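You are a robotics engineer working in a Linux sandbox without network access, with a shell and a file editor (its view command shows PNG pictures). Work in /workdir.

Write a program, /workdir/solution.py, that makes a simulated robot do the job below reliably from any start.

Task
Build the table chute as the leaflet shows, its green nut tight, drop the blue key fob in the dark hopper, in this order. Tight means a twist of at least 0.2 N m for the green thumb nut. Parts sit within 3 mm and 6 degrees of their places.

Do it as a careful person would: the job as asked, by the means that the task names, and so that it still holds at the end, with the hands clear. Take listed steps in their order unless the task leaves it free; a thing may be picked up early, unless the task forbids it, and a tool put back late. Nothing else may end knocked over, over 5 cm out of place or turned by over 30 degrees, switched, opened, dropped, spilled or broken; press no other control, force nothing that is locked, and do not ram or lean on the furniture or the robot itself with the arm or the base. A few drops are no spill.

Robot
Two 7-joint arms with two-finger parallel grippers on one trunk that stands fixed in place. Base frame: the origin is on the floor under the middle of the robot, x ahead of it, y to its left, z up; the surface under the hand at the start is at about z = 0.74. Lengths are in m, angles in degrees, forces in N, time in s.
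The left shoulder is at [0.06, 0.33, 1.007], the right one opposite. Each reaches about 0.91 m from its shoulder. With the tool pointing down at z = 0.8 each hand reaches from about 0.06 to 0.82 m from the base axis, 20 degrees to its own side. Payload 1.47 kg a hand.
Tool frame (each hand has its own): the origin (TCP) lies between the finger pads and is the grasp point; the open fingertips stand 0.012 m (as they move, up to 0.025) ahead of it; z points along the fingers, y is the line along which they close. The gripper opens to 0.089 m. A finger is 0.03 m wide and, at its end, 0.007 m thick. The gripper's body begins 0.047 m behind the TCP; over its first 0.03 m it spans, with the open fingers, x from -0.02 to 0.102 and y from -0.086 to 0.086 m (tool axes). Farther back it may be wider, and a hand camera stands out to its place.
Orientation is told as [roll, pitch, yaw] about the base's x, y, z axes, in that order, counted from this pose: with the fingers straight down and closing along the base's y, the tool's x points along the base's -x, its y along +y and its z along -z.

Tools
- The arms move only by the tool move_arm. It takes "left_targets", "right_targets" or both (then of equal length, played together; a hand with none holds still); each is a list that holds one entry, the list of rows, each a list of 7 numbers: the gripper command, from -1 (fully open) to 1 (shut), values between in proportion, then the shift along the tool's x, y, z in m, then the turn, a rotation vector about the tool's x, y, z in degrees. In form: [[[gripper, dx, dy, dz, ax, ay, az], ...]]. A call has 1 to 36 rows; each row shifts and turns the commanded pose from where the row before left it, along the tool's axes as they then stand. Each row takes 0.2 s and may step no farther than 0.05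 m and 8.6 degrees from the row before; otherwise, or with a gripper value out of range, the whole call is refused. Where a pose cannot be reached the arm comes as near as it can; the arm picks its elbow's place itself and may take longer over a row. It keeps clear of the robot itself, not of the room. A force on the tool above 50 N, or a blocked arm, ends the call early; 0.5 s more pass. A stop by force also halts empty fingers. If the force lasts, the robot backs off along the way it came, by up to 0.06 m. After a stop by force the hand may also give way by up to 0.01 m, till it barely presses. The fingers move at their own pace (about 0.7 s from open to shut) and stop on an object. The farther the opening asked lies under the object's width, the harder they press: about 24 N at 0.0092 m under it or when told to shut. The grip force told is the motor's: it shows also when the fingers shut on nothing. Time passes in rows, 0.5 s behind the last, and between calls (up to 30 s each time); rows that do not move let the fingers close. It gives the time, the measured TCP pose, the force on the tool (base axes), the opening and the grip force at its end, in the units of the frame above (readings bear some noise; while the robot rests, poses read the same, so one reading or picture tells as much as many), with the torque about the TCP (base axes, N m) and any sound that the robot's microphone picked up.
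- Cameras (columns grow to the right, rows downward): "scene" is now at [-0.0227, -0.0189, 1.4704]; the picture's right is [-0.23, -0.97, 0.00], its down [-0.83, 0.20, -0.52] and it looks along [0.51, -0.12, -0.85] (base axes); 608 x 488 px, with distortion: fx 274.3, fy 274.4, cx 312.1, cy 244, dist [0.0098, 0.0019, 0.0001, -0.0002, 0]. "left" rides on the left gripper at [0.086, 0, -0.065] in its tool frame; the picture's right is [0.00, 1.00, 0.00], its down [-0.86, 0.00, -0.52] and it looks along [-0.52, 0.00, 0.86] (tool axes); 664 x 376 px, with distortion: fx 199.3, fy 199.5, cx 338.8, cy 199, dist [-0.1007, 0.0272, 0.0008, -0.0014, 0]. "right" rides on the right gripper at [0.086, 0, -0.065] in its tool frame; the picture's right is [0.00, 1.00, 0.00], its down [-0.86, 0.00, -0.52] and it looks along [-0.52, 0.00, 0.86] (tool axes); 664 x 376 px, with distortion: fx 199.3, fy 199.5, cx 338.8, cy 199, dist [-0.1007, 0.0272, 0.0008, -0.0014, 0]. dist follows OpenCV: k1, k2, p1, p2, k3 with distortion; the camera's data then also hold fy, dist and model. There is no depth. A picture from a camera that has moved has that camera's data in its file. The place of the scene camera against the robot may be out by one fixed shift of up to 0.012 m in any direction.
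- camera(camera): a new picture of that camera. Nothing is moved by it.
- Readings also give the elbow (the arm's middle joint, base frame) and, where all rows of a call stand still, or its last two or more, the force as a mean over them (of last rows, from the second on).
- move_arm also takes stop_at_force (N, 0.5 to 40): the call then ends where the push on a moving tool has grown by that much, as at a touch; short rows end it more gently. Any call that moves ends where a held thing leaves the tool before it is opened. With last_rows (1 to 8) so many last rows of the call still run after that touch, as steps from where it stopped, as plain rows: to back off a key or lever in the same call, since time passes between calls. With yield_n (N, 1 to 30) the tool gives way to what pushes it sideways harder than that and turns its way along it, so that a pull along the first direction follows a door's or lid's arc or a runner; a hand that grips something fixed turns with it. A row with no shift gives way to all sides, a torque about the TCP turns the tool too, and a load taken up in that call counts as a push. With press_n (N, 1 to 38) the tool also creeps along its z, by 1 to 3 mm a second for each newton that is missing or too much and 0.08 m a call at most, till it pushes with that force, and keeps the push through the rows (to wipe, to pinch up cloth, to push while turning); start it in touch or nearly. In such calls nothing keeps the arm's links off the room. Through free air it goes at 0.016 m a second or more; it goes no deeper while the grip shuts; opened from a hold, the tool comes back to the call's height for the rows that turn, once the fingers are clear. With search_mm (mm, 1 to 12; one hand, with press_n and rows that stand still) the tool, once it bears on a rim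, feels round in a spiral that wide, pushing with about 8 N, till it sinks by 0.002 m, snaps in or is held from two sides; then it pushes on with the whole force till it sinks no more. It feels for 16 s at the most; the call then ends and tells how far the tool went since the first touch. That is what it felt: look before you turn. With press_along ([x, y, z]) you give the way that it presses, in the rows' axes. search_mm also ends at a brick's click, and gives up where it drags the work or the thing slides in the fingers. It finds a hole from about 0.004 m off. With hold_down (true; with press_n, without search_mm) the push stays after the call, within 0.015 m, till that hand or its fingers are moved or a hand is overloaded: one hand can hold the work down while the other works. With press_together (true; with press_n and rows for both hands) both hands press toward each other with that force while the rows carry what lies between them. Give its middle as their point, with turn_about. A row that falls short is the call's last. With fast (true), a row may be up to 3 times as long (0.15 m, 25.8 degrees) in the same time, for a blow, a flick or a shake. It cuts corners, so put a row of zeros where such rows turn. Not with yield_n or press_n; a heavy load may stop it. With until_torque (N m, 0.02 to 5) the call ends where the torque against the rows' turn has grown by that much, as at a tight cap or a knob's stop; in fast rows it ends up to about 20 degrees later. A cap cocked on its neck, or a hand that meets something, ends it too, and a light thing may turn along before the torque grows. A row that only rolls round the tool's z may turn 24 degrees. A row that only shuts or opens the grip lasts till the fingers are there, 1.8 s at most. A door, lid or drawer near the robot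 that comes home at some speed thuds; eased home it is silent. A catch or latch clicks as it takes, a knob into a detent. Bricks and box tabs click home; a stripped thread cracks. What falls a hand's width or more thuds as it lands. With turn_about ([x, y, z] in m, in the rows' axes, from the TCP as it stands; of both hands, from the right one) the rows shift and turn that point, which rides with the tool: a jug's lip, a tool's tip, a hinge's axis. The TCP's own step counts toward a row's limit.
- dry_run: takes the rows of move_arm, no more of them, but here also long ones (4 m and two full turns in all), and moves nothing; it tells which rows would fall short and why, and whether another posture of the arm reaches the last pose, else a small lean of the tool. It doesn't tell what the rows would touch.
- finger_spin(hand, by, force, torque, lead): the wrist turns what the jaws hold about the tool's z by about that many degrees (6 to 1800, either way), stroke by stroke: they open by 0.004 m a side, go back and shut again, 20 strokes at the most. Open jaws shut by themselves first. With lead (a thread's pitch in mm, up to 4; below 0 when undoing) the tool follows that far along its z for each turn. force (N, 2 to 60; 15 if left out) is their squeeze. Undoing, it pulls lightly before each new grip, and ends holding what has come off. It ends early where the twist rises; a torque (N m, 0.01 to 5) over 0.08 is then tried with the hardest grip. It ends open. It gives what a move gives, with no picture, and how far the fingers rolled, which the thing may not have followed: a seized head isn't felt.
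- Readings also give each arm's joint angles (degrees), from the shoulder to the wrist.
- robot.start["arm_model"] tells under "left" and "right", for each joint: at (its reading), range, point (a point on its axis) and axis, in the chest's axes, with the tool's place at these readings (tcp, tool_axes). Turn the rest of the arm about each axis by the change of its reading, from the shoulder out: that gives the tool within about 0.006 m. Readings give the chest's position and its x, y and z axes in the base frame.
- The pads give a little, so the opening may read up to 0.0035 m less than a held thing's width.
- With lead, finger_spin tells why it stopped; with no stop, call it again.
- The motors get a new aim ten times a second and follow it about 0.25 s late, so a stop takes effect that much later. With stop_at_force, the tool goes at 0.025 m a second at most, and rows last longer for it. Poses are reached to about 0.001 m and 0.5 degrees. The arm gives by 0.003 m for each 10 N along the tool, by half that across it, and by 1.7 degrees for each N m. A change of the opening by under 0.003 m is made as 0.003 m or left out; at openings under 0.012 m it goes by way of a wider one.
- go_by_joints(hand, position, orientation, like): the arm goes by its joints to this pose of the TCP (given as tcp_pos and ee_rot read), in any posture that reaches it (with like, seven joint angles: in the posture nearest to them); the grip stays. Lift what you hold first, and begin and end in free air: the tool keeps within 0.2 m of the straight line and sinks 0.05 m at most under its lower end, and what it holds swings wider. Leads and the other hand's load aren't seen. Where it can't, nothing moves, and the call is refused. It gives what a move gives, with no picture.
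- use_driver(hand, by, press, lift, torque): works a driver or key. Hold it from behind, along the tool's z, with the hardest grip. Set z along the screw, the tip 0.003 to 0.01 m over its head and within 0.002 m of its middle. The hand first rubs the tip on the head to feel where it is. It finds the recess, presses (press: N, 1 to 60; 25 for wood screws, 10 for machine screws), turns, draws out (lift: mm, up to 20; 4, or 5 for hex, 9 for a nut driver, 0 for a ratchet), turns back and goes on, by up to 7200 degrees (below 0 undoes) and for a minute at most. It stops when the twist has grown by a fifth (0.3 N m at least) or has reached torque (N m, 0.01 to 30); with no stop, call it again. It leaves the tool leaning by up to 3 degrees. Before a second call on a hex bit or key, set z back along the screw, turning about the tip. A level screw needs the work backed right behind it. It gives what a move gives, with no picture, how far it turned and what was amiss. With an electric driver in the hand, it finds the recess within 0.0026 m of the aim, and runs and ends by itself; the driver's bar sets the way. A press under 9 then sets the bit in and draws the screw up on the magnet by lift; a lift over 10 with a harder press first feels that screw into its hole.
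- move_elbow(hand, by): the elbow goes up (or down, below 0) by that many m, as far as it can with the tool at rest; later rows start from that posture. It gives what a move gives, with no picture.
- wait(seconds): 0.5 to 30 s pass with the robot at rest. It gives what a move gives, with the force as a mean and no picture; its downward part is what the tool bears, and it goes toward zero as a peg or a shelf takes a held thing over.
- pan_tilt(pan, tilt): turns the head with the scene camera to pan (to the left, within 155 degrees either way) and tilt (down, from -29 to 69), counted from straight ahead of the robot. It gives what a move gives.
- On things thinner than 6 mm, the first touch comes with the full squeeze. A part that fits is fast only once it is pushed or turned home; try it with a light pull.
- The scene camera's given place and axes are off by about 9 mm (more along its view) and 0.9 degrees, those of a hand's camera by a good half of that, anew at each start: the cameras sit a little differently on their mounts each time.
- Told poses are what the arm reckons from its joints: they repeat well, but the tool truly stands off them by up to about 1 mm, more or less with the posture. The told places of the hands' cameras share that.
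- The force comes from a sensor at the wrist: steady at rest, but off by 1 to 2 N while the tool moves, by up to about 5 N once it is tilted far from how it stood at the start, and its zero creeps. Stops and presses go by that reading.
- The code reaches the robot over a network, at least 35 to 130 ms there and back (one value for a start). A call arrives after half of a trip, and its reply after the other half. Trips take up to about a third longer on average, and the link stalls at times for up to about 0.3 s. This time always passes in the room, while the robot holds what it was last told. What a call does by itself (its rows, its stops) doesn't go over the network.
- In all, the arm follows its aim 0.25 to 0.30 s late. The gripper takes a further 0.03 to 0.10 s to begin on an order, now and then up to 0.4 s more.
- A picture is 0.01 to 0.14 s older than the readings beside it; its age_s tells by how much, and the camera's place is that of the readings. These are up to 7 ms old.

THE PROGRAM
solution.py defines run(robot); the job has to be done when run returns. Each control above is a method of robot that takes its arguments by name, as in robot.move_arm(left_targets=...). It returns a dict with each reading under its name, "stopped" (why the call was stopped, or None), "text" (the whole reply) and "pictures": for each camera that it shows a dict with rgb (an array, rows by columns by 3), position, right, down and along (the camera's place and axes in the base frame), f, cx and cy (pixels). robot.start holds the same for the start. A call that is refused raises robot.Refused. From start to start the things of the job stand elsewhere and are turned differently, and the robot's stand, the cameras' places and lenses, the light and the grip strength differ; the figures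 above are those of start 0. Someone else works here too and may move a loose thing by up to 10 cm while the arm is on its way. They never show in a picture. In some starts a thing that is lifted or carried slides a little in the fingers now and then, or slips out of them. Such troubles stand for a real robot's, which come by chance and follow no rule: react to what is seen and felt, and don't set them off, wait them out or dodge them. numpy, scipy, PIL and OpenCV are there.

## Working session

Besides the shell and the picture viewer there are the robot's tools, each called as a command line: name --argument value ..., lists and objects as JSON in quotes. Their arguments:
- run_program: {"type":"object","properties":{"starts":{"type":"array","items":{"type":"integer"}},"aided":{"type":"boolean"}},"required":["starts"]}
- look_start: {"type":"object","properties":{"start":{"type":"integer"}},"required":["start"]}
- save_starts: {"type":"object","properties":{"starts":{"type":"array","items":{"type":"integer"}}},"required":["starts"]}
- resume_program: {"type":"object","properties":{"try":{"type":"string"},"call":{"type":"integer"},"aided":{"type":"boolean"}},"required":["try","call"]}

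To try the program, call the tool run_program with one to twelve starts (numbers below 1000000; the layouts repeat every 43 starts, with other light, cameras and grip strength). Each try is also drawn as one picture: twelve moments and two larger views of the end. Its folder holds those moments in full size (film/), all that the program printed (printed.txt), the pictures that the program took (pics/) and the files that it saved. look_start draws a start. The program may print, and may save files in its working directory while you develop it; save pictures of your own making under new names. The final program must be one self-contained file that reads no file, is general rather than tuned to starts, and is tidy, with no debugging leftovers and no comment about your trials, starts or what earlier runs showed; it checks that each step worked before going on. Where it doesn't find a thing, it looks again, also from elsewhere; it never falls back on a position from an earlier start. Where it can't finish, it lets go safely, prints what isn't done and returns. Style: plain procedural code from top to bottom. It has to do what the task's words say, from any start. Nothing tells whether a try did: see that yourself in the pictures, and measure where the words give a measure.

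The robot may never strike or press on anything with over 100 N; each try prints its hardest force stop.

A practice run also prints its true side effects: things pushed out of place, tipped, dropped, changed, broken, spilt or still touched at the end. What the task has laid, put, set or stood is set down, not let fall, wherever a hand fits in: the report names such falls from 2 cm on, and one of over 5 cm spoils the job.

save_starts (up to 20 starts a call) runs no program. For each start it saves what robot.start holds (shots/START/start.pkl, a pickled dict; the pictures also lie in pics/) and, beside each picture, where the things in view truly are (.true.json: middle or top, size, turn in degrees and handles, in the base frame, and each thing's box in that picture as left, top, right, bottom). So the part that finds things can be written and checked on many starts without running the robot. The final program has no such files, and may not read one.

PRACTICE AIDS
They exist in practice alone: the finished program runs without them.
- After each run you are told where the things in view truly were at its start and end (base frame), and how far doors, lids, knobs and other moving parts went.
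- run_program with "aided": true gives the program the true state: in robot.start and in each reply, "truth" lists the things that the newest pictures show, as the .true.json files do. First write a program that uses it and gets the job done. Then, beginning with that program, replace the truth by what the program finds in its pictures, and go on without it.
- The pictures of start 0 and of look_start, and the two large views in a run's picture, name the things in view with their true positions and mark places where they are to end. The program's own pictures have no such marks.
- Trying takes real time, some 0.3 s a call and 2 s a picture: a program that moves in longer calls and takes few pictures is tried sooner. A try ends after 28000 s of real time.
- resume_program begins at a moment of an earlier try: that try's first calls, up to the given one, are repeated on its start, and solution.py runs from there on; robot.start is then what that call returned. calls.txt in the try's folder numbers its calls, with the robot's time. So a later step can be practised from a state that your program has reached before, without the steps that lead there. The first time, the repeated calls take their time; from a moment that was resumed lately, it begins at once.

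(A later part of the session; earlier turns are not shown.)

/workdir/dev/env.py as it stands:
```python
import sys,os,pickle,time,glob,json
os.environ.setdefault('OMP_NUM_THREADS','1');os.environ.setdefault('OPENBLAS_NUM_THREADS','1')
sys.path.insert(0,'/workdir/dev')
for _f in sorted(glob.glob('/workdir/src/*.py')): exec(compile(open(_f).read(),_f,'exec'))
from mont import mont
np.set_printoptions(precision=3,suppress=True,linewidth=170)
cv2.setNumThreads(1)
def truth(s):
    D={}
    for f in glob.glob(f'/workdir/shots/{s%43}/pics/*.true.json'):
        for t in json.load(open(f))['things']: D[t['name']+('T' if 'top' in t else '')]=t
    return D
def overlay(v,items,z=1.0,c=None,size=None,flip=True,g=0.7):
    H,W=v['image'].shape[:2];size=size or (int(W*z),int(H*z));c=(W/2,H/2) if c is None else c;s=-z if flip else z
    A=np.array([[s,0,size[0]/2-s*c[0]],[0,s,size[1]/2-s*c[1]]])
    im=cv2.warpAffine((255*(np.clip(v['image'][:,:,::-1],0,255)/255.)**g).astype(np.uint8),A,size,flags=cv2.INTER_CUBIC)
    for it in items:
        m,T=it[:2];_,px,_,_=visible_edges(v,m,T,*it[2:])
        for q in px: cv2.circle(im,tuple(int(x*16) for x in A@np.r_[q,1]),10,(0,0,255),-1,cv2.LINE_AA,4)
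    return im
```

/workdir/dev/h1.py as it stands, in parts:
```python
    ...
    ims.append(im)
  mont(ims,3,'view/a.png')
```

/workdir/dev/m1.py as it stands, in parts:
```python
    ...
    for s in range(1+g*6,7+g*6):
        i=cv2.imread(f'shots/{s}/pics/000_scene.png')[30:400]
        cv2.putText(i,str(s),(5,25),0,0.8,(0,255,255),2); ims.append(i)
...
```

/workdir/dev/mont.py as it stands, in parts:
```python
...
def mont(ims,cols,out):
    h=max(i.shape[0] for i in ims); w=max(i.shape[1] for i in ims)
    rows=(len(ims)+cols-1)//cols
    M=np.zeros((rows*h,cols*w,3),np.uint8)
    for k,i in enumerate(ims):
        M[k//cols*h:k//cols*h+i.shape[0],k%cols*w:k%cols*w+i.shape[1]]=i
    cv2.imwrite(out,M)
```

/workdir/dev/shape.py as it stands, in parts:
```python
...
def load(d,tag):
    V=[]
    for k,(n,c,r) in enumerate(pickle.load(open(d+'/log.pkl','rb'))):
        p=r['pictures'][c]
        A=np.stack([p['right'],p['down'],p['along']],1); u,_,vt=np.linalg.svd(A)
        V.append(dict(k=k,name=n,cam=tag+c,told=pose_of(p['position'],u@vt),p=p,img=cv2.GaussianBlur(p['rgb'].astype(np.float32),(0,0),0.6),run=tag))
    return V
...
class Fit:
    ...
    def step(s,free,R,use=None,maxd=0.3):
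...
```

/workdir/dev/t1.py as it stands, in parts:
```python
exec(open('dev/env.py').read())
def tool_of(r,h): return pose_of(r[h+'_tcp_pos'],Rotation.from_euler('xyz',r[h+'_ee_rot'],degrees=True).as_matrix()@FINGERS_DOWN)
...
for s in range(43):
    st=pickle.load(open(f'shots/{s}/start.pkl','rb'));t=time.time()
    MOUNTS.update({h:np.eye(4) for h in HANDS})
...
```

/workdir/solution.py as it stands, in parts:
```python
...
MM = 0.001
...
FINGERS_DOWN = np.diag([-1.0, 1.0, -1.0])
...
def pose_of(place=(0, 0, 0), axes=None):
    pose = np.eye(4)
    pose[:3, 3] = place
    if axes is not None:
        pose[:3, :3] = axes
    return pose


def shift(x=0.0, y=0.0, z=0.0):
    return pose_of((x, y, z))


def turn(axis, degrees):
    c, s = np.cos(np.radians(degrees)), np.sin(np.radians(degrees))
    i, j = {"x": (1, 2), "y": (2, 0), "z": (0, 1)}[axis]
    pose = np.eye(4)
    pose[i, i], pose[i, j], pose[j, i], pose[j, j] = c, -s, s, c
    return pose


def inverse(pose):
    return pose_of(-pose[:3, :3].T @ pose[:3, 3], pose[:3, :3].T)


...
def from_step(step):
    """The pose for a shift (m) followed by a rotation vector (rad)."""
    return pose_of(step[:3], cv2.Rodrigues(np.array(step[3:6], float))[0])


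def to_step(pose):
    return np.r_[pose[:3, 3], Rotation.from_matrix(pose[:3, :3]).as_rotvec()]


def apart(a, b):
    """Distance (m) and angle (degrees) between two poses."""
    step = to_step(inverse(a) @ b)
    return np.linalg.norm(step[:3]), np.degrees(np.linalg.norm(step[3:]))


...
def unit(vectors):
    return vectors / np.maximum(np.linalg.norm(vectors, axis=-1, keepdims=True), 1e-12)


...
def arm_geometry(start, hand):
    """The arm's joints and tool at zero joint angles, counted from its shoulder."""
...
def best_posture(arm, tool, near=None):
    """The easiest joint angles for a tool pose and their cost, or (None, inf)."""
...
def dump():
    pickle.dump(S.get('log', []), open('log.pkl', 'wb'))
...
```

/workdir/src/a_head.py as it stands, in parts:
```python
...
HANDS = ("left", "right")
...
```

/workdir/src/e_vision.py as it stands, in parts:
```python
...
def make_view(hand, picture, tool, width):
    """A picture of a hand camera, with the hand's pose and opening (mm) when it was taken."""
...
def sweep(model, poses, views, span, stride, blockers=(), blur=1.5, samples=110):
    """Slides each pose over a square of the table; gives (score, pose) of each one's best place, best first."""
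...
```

```bash
cd /workdir; ls view runs runs/*; cat dev/x3.py; cat dev/mont.py; ls shots/3 shots/3/pics; python -c "
import json;print(json.dumps(json.load(open('shots/3/pics/000_left.true.json')))[:2500])"
```

```text
runs:
004_start4
005_start2
006_start34

runs/004_start4:
calls.txt
film
film.png
log.pkl
pics
printed.txt
solution.py

runs/005_start2:
calls.txt
film
film.png
log.pkl
pics
printed.txt
solution.py

runs/006_start34:
calls.txt
film
film.png
log.pkl
pics
printed.txt
solution.py

view:
a.png
b.png
m0.png
m1.png
def jgo(robot, h, T):
    q, c = best_posture(ARM[h], T)
    if q is None:
        print('no ik', h, T[:3, 3]); return False
    t0 = S['r']['time']; q0 = np.array(S['r'][h + '_joint angles'])
    try:
        r = note(robot.go_by_joints(hand=h, position=[float(v) for v in T[:3, 3]], orientation=[float(v) for v in to_rpy(T[:3, :3])], like=[float(v) for v in q]))
    except robot.Refused as e:
        print('refused', h, T[:3, 3], q.round(), e); return False
    print(h, 'dt %.1f maxdq %.0f' % (r['time'] - t0, np.abs(q - q0).max()), 'dq', np.round(r[h + '_joint angles'] - q, 1), 'err', np.round((r[h + '_tcp_pos'] - T[:3, 3]) * 1000, 1), r['stopped'])
    return True
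def view(robot, h, name, c, d, az, el):
    T = pose_of(*cam_at(c, d, az, el))
    p0, Ra = pose(h)
    if p0[2] < 1.05: go(robot, h, [p0[0], p0[1], 1.06])
    U = raised(T, max(0, 1.06 - T[2, 3]))
    if jgo(robot, h, U):
        if T[2, 3] < 1.06: go(robot, h, T[:3, 3], T[:3, :3])
        snap(robot, h, name)
def grip(robot, h, w):
    S[h] = 1 - 2 * w / 0.089
    r = note(robot.move_arm(**{h + '_targets': [[[S[h], 0, 0, 0, 0, 0, 0]]]}))
    print('grip', w, r[h + '_grip_width'], r['time'])
ARM = {}
def run(robot):
    note(robot.start)
    for h in HANDS: ARM[h] = arm_geometry(robot.start, h)
    D = pose_of(axes=FINGERS_DOWN)
    jgo(robot, 'right', shift(0.25, -0.55, 1.12) @ turn('z', -90) @ D)
    print(S['r']['text'][:300])
    for a in [([0.49, 0.044, 0.76], 0.17, 0, 60), ([0.49, 0.01, 0.76], 0.16, 0, 88), ([0.49, 0.044, 0.76], 0.19, -90, 62), ([0.49, 0.0, 0.76], 0.18, 90, 65),([0.49, 0.0, 0.76], 0.19, 150, 75),
              ([0.57, 0.112, 0.975], 0.135, 0, 60), ([0.57, 0.112, 0.975], 0.135, -90, 50), ([0.57, 0.112, 0.975], 0.135, 90, 85)]:
        view(robot, 'left', 'plate', *a)
    T = shift(0.40, 0.02, 1.02) @ pose_of(axes=np.array([[0, 0, 1], [-1, 0, 0], [0, -1, 0]]).T)
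    jgo(robot, 'left', shift(0.35, 0.25, 1.15) @ turn('z', 60) @ D)
    for a in [([0.49, -0.19, 0.76], 0.16, 90, 70), ([0.49, -0.19, 0.76], 0.16, 180, 70)]:
        view(robot, 'right', 'plate', *a)
    go(robot, 'right', pose('right')[0] + [0, -0.1, 0.2])
    jgo(robot, 'right', pose_of(*cam_at([0.38, 0.07, 1.02], 0.29, 90, 80)))
    for roll in (0, 90, 180):
        if not jgo(robot, 'left', T @ turn('z', roll)): continue
        for w in (0.089, 0.056, 0.02, 0.0) if roll != 90 else (0.089, 0.02):
            grip(robot, 'left', w)
            r = snap(robot, 'right', 'hand%d' % roll); S['log'][-1][2]['state'] = S['r']
            if roll == 0 or w == 0.089: r = snap(robot, 'scene', 'hand%d' % roll); S['log'][-1][2]['state'] = S['r']
    jgo(robot, 'right', shift(0.25, -0.55, 1.12) @ turn('z', -90) @ D)
    jgo(robot, 'right', shift(0.45, -0.55, 0.95) @ turn('z', 180) @ turn('y', 30) @ D)
    for w in (0.089, 0.07, 0.056, 0.04, 0.02, 0.0):
        grip(robot, 'right', w); snap(robot, 'right', 'self'); S['log'][-1][2]['state'] = S['r']
    dump()
import sys,cv2,numpy as np
def mont(ims,cols,out):
    h=max(i.shape[0] for i in ims); w=max(i.shape[1] for i in ims)
    rows=(len(ims)+cols-1)//cols
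    M=np.zeros((rows*h,cols*w,3),np.uint8)
    for k,i in enumerate(ims):
        M[k//cols*h:k//cols*h+i.shape[0],k%cols*w:k%cols*w+i.shape[1]]=i
    cv2.imwrite(out,M)
shots/3:
pics
start.pkl

shots/3/pics:
000_left.json
000_left.png
000_left.true.json
000_right.json
000_right.png
000_right.true.json
000_scene.json
000_scene.png
000_scene.true.json
{"time_s": 0.0, "things": [{"name": "short pillar", "centre": [0.428, 0.217, 0.773], "size": [0.02, 0.02, 0.066], "yaw": -148.0, "tilt": 0, "foot_top_z": [0.74, 0.806], "box": [355, 145, 369, 164]}, {"name": "low slide section", "centre": [0.452, 0.306, 0.774], "size": [0.065, 0.056, 0.068], "yaw": -95.0, "tilt": 0, "foot_top_z": [0.74, 0.808], "box": [379, 148, 418, 181]}, {"name": "medium pillar", "centre": [0.673, 0.384, 0.797], "size": [0.02, 0.02, 0.102], "yaw": -58.0, "tilt": 0, "foot_top_z": [0.746, 0.848], "box": [406, 226, 424, 254]}, {"name": "medium slide section", "centre": [0.491, 0.43, 0.777], "size": [0.065, 0.056, 0.075], "yaw": -117.0, "tilt": 0, "foot_top_z": [0.74, 0.815], "box": [421, 159, 466, 201]}, {"name": "tall pillar", "centre": [0.641, 0.435, 0.818], "size": [0.02, 0.02, 0.145], "yaw": -58.0, "tilt": 0, "foot_top_z": [0.746, 0.891], "box": [423, 218, 452, 253]}, {"name": "high-walled slide section", "centre": [0.63, 0.153, 0.781], "size": [0.068, 0.056, 0.083], "yaw": 98.0, "tilt": 0, "foot_top_z": [0.74, 0.823], "box": [320, 207, 348, 243]}, {"name": "dark hopper", "centre": [0.622, -0.305, 0.762], "size": [0.083, 0.14, 0.044], "yaw": 7.0, "tilt": 0, "foot_top_z": [0.74, 0.784], "box": [154, 206, 211, 234]}, {"name": "green sign", "centre": [0.336, -0.196, 0.763], "size": [0.06, 0.005, 0.034], "yaw": -95.0, "tilt": 0, "foot_top_z": [0.746, 0.78], "box": [163, 113, 198, 121]}, {"name": "orange dish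 guard", "centre": [0.455, -0.215, 0.749], "size": [0.058, 0.024, 0.09], "yaw": -151.0, "tilt": 76, "foot_top_z": [0.726, 0.772], "box": [179, 146, 214, 178]}, {"name": "green thumb nut", "centre": [0.463, -0.361, 0.747], "size": [0.027, 0.027, 0.014], "yaw": -103.0, "tilt": 0, "foot_top_z": [0.74, 0.754], "box": [141, 162, 154, 174]}, {"name": "blue key fob", "centre": [0.347, -0.054, 0.755], "size": [0.044, 0.019, 0.006], "yaw": -95.0, "tilt": 90, "foot_top_z": [0.746, 0.765], "box": [233, 116, 255, 123]}, {"name": "dark hopper", "top": [0.625, -0.333, 0.754], "size": [0.048, 0.048], "yaw": 7.0}, {"name": "print board", "centre": [0.341, -0.129, 0.751], "size": [0.22, 0.072, 0.022], "yaw": -95.0, "tilt": 0, "foot_top_z": [0.74, 0.762], "box": [164, 95, 262, 138]}, {"name": "clear dish", "centre": [0.49, -0.066, 0.772], "size": [0.152, 0.148, 0.049], "yaw": -90.0, "tilt": 0, "foot_top_z": [0.748, 0.797], "box": [216, 148, 280, 208]}]}
```

View /workdir/start0/pics/000_scene.png

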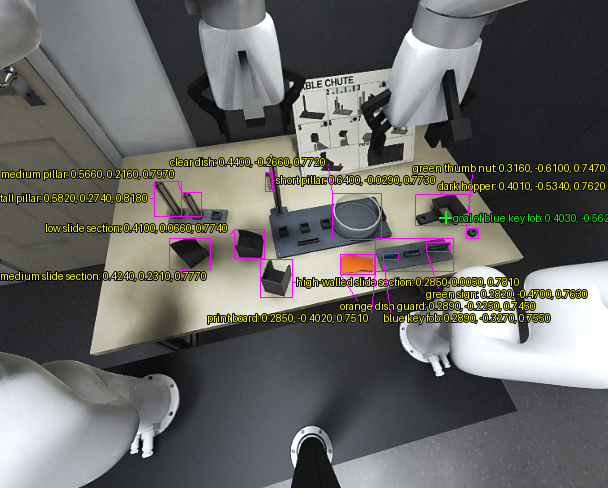

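```bash
cd /workdir; ls runs/004_start4/pics; cat runs/004_start4/printed.txt | head -40; cat runs/004_start4/solution.py | tail -30
```

```text
000_left.json
000_left.png
000_right.json
000_right.png
000_scene.json
000_scene.png
004_right.json
004_right.png
006_right.json
006_right.png
008_right.json
008_right.png
010_right.json
010_right.png
013_right.json
013_right.png
015_right.json
015_right.png
017_right.json
017_right.png
020_right.json
020_right.png
022_right.json
022_right.png
024_right.json
024_right.png
027_scene.json
027_scene.png
['Refused', 'start']
go left [0.3  0.45 1.15] err [ 1.2 -0.9  0.6] rot [0.0, 0.0, 0.1] F [0.1, -0.2, 0.1] w 0.0889 stop None J [31.7, -48.2, -29.6, 117.4, -22.5, 105.6, -175.3]
dict_keys(['stopped', 'text', 'time', 'left_tcp_pos', 'left_ee_rot', 'left_force', 'left_moment', 'left_grip_width', 'left_grip_force', 'left_joint angles', 'left_elbow', 'right_tcp_pos', 'right_ee_rot', 'right_force', 'right_moment', 'right_grip_width', 'right_grip_force', 'right_joint angles', 'right_elbow', "left joints allow a turn about the tool's z of", 'chest position', 'chest axes', 'head pan, tilt', 'truth', 'pictures']) []
time: 3.5
left_tcp_pos: [0.3012, 0.4491, 1.1506]
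left_ee_rot: [0.0, 0.0, 0.1]
left_force: [0.1, -0.2, 0.1]
left_moment: [0.04, 0.02, 0.0]
left_grip_width: 0.0889
left_grip_force: 0.1
left_joint angles: [31.7, -48.2, -29.6, 117.4, -22.5, 105.6, -175.3]
left_elbow: [-0.0869, 0.451, 1.2358]
right_tcp_pos: [0.3255, -0.2177, 1.1733]
right_ee_rot: [0.0, 0.0, 0.0]
right_force: [-0.2, 0.1, 0.1]
right_moment: [0.01, -0.02, 0.0]
right_grip_width: 0.0889
right_grip_force: 0.1
right_joint angles: [65.2, -37.4, -24.3, 111.2, -14.8, 103.2, -138.0]
right_elbow: [0.0211, -0.4659, 1.269]
left joints allow a turn about the tool's z of: [60.0, -360.0]
chest position: [-0.0, 0.0, 1.007]
chest axes: [[1.0, 0.0, 0.0], [0.0, 1.0, 0.0], [0.0, 0.0, 1.0]]
head pan, tilt: [-7.6, 59.0]
go right [ 0.5492 -0.0914  1.0095] err [-0.1 -1.  -1. ] rot [-0.3, -28.5, -9.8] F [0.0, -0.2, -0.1] w 0.0889 stop None J [62.1, -1.4, -30.3, 119.4, -28.8, 43.5, -120.6]
dict_keys(['stopped', 'text', 'taken', 'truth', 'pictures'])
taken
go right [0.7067 0.0128 1.028 ] err [-0.5  0.8  2.2] rot [0.3, -26.0, -10.2] F [-0.2, 0.3, 0.7] w 0.0889 stop None J [46.9, 41.7, -25.3, 58.5, 0.2, 62.1, -139.5]
go right [ 0.6842 -0.1152  1.028 ] err [-0.3 -0.2 -0.4] rot [-0.1, -25.8, -9.8] F [0.0, 0.1, -0.5] w 0.0889 stop None J [47.1, 22.1, -29.7, 89.8, -3.1, 48.5, -147.2]
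go right [ 0.6616 -0.2432  1.028 ] err [ 0.1  1.  -0.2] rot [-0.1, -25.8, -9.9] F [0.4, 0.8, 0.5] w 0.0889 stop None J [40.3, 9.5, -31.5, 106.0, -5.6, 41.7, -156.6]
go right [0.6698 0.0193 0.9574] err [ 1.5 -0.8  1.6] rot [-0.2, -25.8, -10.1] F [0.1, 0.3, 0.3] w 0.0889 stop None J [52.7, 36.2, -25.6, 79.1, -3.9, 48.7, -133.7]
go right [ 0.6472 -0.1087  0.9574] err [ 0.   0.6 -2.1] rot [0.3, -25.7, -10.2] F [0.0, 0.1, 0.0] w 0.0889 stop None J [51.3, 19.4, -30.3, 105.4, -7.3, 36.3, -140.5]
go right [ 0.6246 -0.2367  0.9574] err [ 0.3 -0.4  0.6] rot [0.1, -26.0, -9.9] F [0.1, -0.4, -0.4] w 0.0889 stop None J [43.6, 6.8, -33.1, 120.9, -11.2, 29.5, -150.0]
go right [0.642  0.0242 0.9044] err [ 1.  -3.5  0.3] rot [0.1, -25.5, -8.5] F [-2.5, -9.8, 1.7] w 0.0889 stop None J [55.5, 34.5, -25.5, 90.9, -5.6, 38.9, -131.4]
go right [ 0.6194 -0.1038  0.9044] err [-4.6  4.6 -0.5] rot [0.2, -26.1, -11.8] F [0.5, -0.1, -0.3] w 0.0889 stop None J [56.3, 19.5, -32.4, 114.6, -12.0, 28.5, -131.4]
go right [ 0.5969 -0.2318  0.9044] err [ 0.3 -0.7  1. ] rot [-0.1, -25.9, -9.7] F [0.2, 0.0, -0.1] w 0.0889 stop None J [46.1, 7.5, -34.8, 129.7, -15.1, 20.7, -144.7]
go right [ 0.3  -0.45  1.15] err [0.  1.7 1.6] rot [0.1, -0.2, 0.0] F [-0.3, 0.2, -0.3] w 0.0889 stop None J [49.9, -57.2, -33.7, 116.0, -30.3, 112.8, -162.9]
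    Rc = np.stack([right, np.cross(along, right), along], 1)
    R = Rot.from_matrix(Rc @ CAMR.T).as_matrix()
    return np.array(target) - dist * along - R @ CAMP, R
def snap(robot, c, name=None):
    r = robot.camera(camera=c)
    S.setdefault('log', []).append((name, c, {k: v for k, v in r.items()}))
    return r
def dump():
    pickle.dump(S.get('log', []), open('log.pkl', 'wb'))
def run(robot):
    note(robot.start)
    print([m for m in dir(robot) if not m.startswith('_')])
    p, R = pose('left')
    r = go(robot, 'left', [0.3, 0.45, 1.15])
    print(r.keys(), list(r['pictures'].keys()))
    print(r['text'])
    c = np.array([0.70, -0.118, 0.875]); yaw = -10
    u = np.array([np.sin(np.radians(10)), np.cos(np.radians(10)), 0])
    n = np.array([np.cos(np.radians(10)), -np.sin(np.radians(10)), 0])
    up = n * np.sin(np.radians(28)) + np.array([0, 0, 1]) * np.cos(np.radians(28))
    p, R = cam_at(c, 0.30, -10, 30)
    go(robot, 'right', p, R); r = snap(robot, 'right')
    print(r.keys()); print(r['text'])
    for b in (0.08, 0, -0.06):
        for a in (0.13, 0, -0.13):
            p, R = cam_at(c + a * u + b * up, 0.19, -10, 33)
            go(robot, 'right', p, R); snap(robot, 'right')
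    go(robot, 'right', [0.3, -0.45, 1.15], rpy(0, 0, 0))
    snap(robot, 'scene')
    dump()
```

```bash
cd /workdir; python -c "
import cv2
for n in ('004','015'):
    im=cv2.imread(f'runs/004_start4/pics/{n}_right.png'); im=cv2.rotate(im,cv2.ROTATE_180)
    cv2.imwrite(f'view/l{n}.png',cv2.resize(im[20:376,130:560],None,fx=3,fy=3,interpolation=cv2.INTER_CUBIC))
"
```

```text
(no output)
```

View /workdir/view/l004.png

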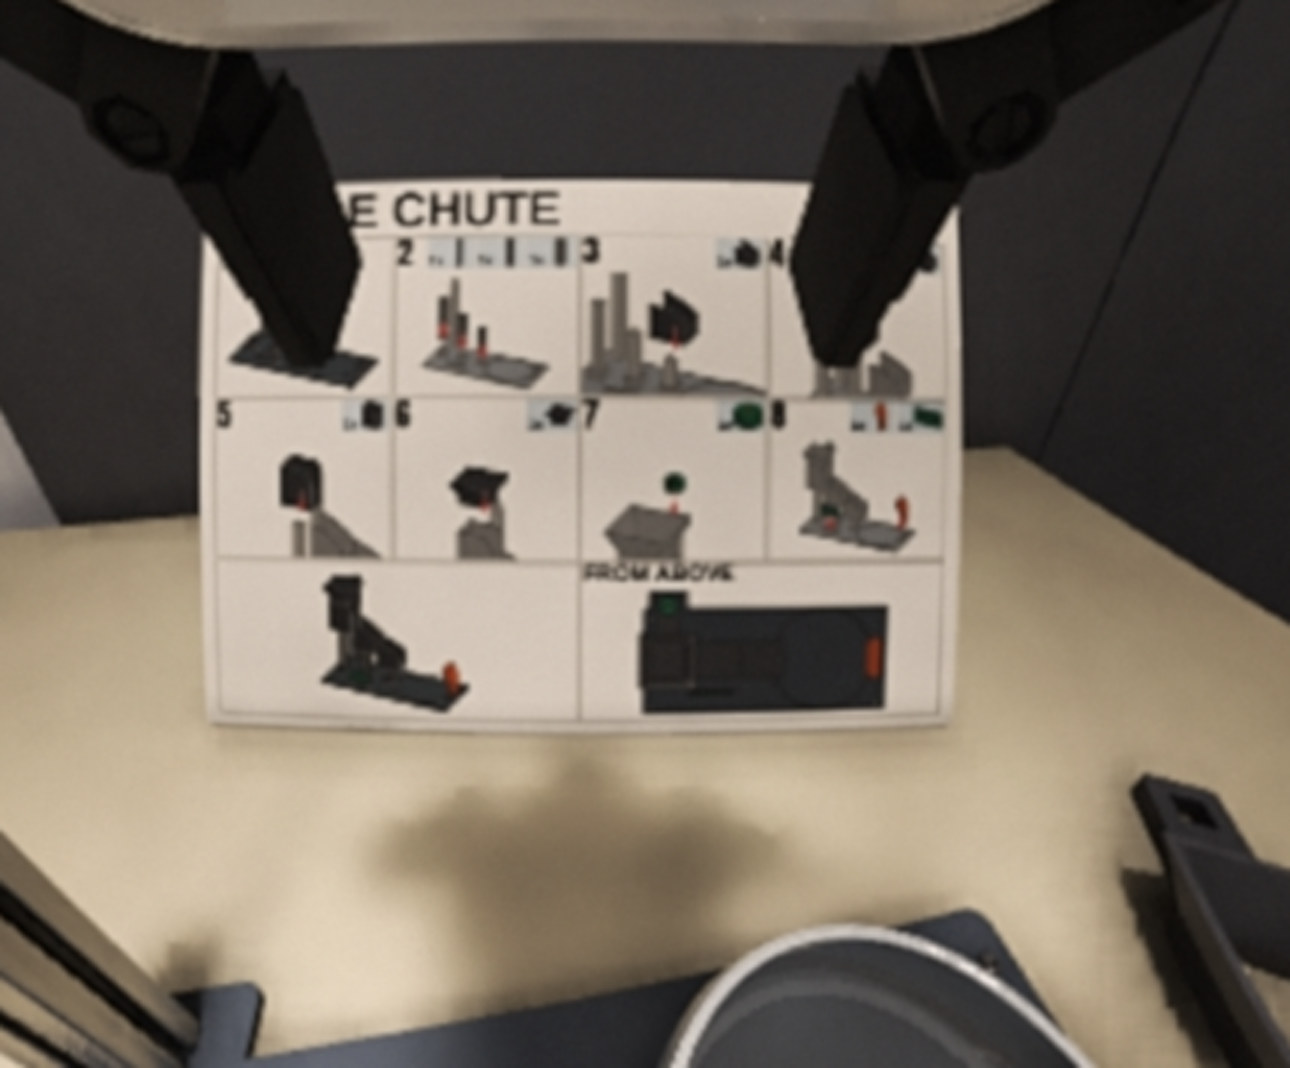

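```bash
cd /workdir; cat > dev/m6.py <<'E'
exec(open('dev/env.py').read())
ims=[cv2.resize(cv2.imread(f'shots/{s}/pics/000_scene.png')[:330],None,fx=0.52,fy=0.52,interpolation=cv2.INTER_AREA) for s in range(42)]
for s,i in enumerate(ims): cv2.putText(i,str(s),(2,14),0,0.5,(0,255,255),1)
mont(ims,6,'view/a.png')
for s in range(0,43,3):
    st=pickle.load(open(f'shots/{s}/start.pkl','rb'))
    print(s,[st[h+k] for h in HANDS for k in ('_tcp_pos','_ee_rot')])
E
python dev/m6.py
```

```text
0 [[0.3913, -0.0126, 1.1608], [0.0, 0.0, 0.0], [0.3037, -0.2468, 1.1584], [0.1, 0.0, 0.1]]
3 [[0.3557, 0.163, 1.1656], [0.0, 0.1, -0.1], [0.3693, -0.1303, 1.1694], [0.0, 0.0, 0.0]]
6 [[0.4578, 0.0697, 1.1422], [0.0, -0.1, 0.1], [0.3199, -0.2266, 1.1461], [0.0, 0.0, 0.0]]
9 [[0.3829, 0.5673, 1.1114], [0.0, 0.0, 0.0], [0.3338, -0.2054, 1.1455], [0.0, 0.0, 0.0]]
12 [[0.3853, 0.0696, 1.179], [0.0, 0.0, 0.1], [0.3345, -0.2032, 1.1463], [0.0, 0.1, 0.1]]
15 [[0.3915, 0.0084, 1.1442], [0.0, -0.1, 0.2], [0.4313, -0.384, 1.1001], [0.0, -0.1, 0.0]]
18 [[0.3883, 0.0541, 1.0727], [0.0, -0.1, 0.1], [0.3401, -0.1934, 1.1731], [0.0, 0.0, 0.1]]
21 [[0.3516, 0.1721, 1.1836], [0.0, 0.0, 0.0], [0.3657, -0.1419, 1.1735], [0.2, 0.2, -0.3]]
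24 [[0.3531, 0.169, 1.0977], [0.0, 0.0, 0.0], [0.3745, -0.1149, 1.155], [0.0, 0.1, 0.0]]
27 [[0.3571, 0.161, 1.1659], [0.0, 0.0, 0.0], [0.3363, -0.2007, 1.1219], [0.1, 0.1, 0.1]]
30 [[0.4647, 0.6499, 1.1575], [0.0, 0.0, 0.1], [0.361, -0.1503, 1.1895], [-0.1, 0.0, 0.1]]
33 [[0.3839, 0.0772, 1.0942], [0.0, 0.0, 0.1], [0.3393, -0.1949, 1.1957], [0.0, 0.0, 0.1]]
36 [[0.362, 0.151, 1.183], [-0.1, -0.1, 0.1], [0.3485, -0.1781, 1.1013], [0.0, 0.0, 0.1]]
39 [[0.3883, 0.0522, 1.0975], [0.0, 0.0, 0.0], [0.3353, -0.2017, 1.2009], [0.0, -0.1, 0.1]]
42 [[0.3761, 0.1102, 1.1021], [0.0, 0.0, 0.0], [0.3408, -0.1934, 1.1886], [0.0, 0.0, 0.0]]
```

View /workdir/view/a.png

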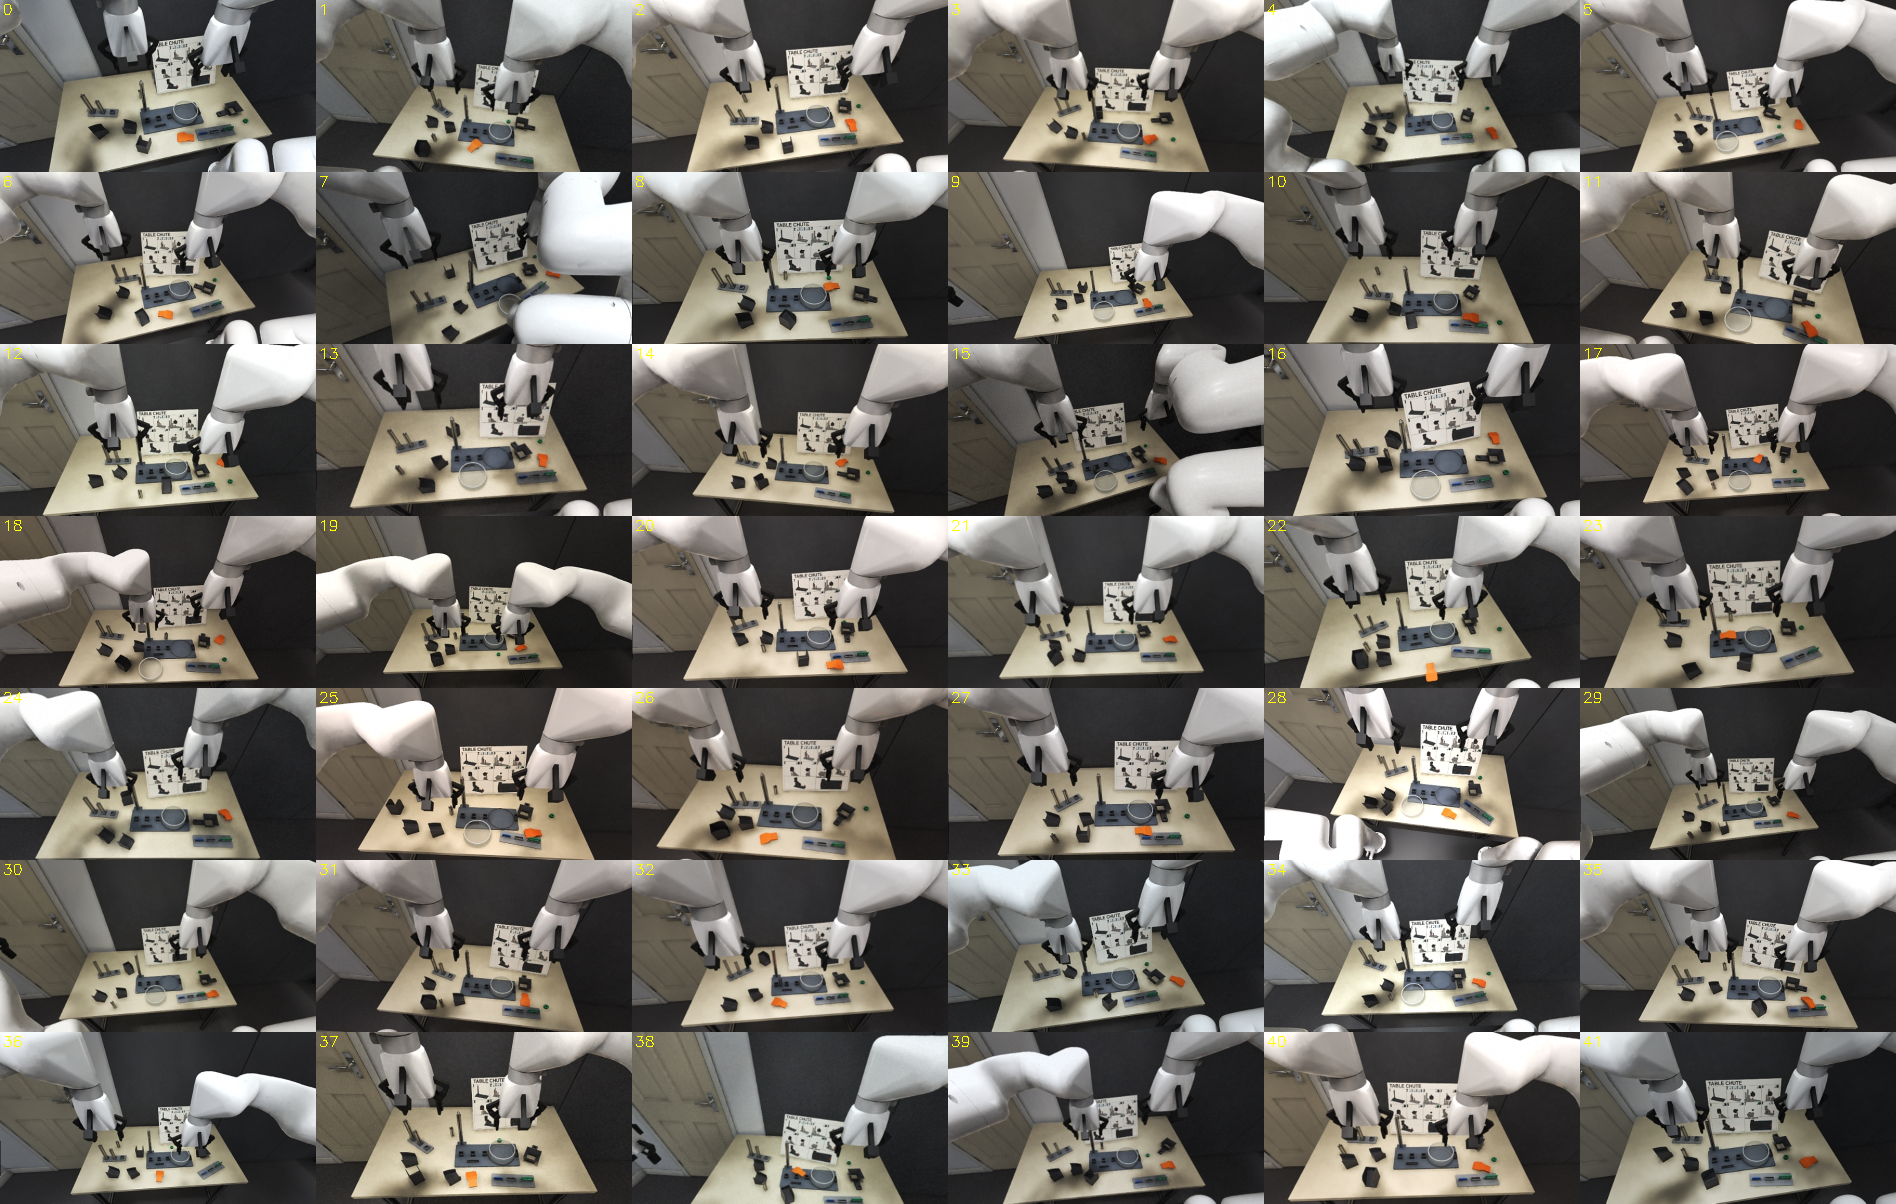

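```bash
cd /workdir; cat > src/f_motion.py <<'E'
# ---------------------------------------------------------------- moving a hand

OPEN = 89.0
ARMS, GRIPS, READING = {}, {}, {}


def note(reply):
    READING.update(reply)
    return reply


def tool_of(hand):
    spin = Rotation.from_euler("xyz", READING[hand + "_ee_rot"], degrees=True)
    return pose_of(READING[hand + "_tcp_pos"], spin.as_matrix() @ FINGERS_DOWN)


def joints_of(hand):
    return np.array(READING[hand + "_joint angles"], float)


def width_of(hand):
    return READING[hand + "_grip_width"] / MM


def force_of(hand):
    return np.array(READING[hand + "_force"], float)


def between(start, end, share):
    """The pose at this share of the straight way from start to end."""
    return start @ from_step(share * to_step(inverse(start) @ end))


def row(hand, step=np.zeros(6)):
    return [float(1 - 2 * GRIPS[hand] / OPEN), *map(float, step[:3]), *map(float, np.degrees(step[3:]))]


def send(robot, hand, rows, **guards):
    return note(robot.move_arm(**{hand + "_targets": [rows]}, **guards))


def glide(robot, hand, *targets, pace=0.045, **guards):
    """Moves the tool on straight lines through the targets; tells whether it got there unstopped."""
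    poses = [tool_of(hand)]
    for target in targets:
        start = poses[-1]
        distance, angle = apart(start, target)
        count = int(max(distance / pace, angle / 8)) + 1
        poses += [between(start, target, (k + 1) / count) for k in range(count)]
    rows = [row(hand, to_step(inverse(a) @ b)) for a, b in zip(poses, poses[1:])]
    for first in range(0, len(rows), 36):
        if send(robot, hand, rows[first:first + 36], **guards)["stopped"]:
            return False
    return True


def swing(robot, hand, target, joints):
    """Moves the arm by its joints; tells whether it got there."""
    angles = Rotation.from_matrix(target[:3, :3] @ FINGERS_DOWN).as_euler("xyz", degrees=True)
    try:
        reply = note(robot.go_by_joints(hand=hand, position=target[:3, 3].tolist(), orientation=angles.tolist(),
                                        like=joints.tolist()))
    except robot.Refused:
        return False
    return not reply["stopped"]


def set_grip(robot, hand, width):
    GRIPS[hand] = float(np.clip(width, 0, OPEN))
    send(robot, hand, [row(hand)])


def look(robot, hand):
    return make_view(hand, robot.camera(camera=hand)["pictures"][hand], tool_of(hand), width_of(hand))


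def fingers_down(x, y, z, yaw):
    return shift(x, y, z) @ turn("z", yaw) @ pose_of(axes=FINGERS_DOWN)


E
cat > dev/x4.py <<'E'
import pickle
SIDE={'left':1,'right':-1}
def within_reach(hand, tool):
    for _ in range(40):
        joints, cost = best_posture(ARMS[hand], tool)
        if cost < 5: return tool, joints
        toward = np.array([0.4, SIDE[hand] * 0.3, tool[2, 3]]) - tool[:3, 3]
        tool = shift(*(0.02 * unit(toward))) @ tool
    return None, None
def run(robot):
    note(robot.start); log=[]
    for h in HANDS:
        ARMS[h]=arm_geometry(robot.start,h); GRIPS[h]=OPEN; MOUNTS[h]=np.eye(4)
        log.append((h,robot.start['pictures'][h],tool_of(h),width_of(h)))
    V=[make_view(*l) for l in log]
    poses=[shift(x,y,0.74)@turn('z',a) for x in np.arange(.35,.8,.12) for y in np.arange(-.55,.2,.12) for a in (-5,0,5)]
    P=fit(MODELS['plate'],sweep(MODELS['plate'],poses,V,0.06,0.008,blur=2.0)[0][1],V,STANDING,reaches=(6,4,3))
    print(P[:3,3])
    def park(h):
        T=fingers_down(0.27,SIDE[h]*0.55,1.13,SIDE[h]*90); ok=swing(robot,h,T,best_posture(ARMS[h],T)[0]); print('park',ok,READING['time'],joints_of(h))
    park('right')
    for h,cy in (('left',0.30),('right',-0.15)):
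        for k in range(4):
            yaw=SIDE[h]*(15+k*85); d=np.array([np.cos(np.radians(yaw)),np.sin(np.radians(yaw))])
            c=P[:2,3]+[0.03,cy]-0.10*d
            T,q=within_reach(h,fingers_down(*c,1.08,yaw))
            if T is None: print('none',h,k);continue
            ok=swing(robot,h,T,q)
            print(h,k,ok,READING['time'],'moved %.2f'%np.linalg.norm(T[:2,3]-c),q.round(),(joints_of(h)-q).round(),((tool_of(h)[:3,3]-T[:3,3])*1000).round(1))
            log.append((h,robot.camera(camera=h)['pictures'][h],tool_of(h),width_of(h)))
        if h=='left': park(h)
    h='right';T=tool_of(h)
    for st in ([0,0,0],[0,0,0],[0.0005,0,0],[0.0005,0,0],[0,0.001,0],[0,0.001,0],[-0.001,-0.002,0],[0,0,-0.04],[0,0,0.04]):
        send(robot,h,[row(h,np.r_[st,0,0,0])]); print(st,(to_step(inverse(T)@tool_of(h))*[1e3,1e3,1e3,57.3,57.3,57.3]).round(2),READING['time'])
    pickle.dump(log,open('log.pkl','wb'))
E
cat src/*.py dev/x4.py > solution.py
```

```text
(no output)
```

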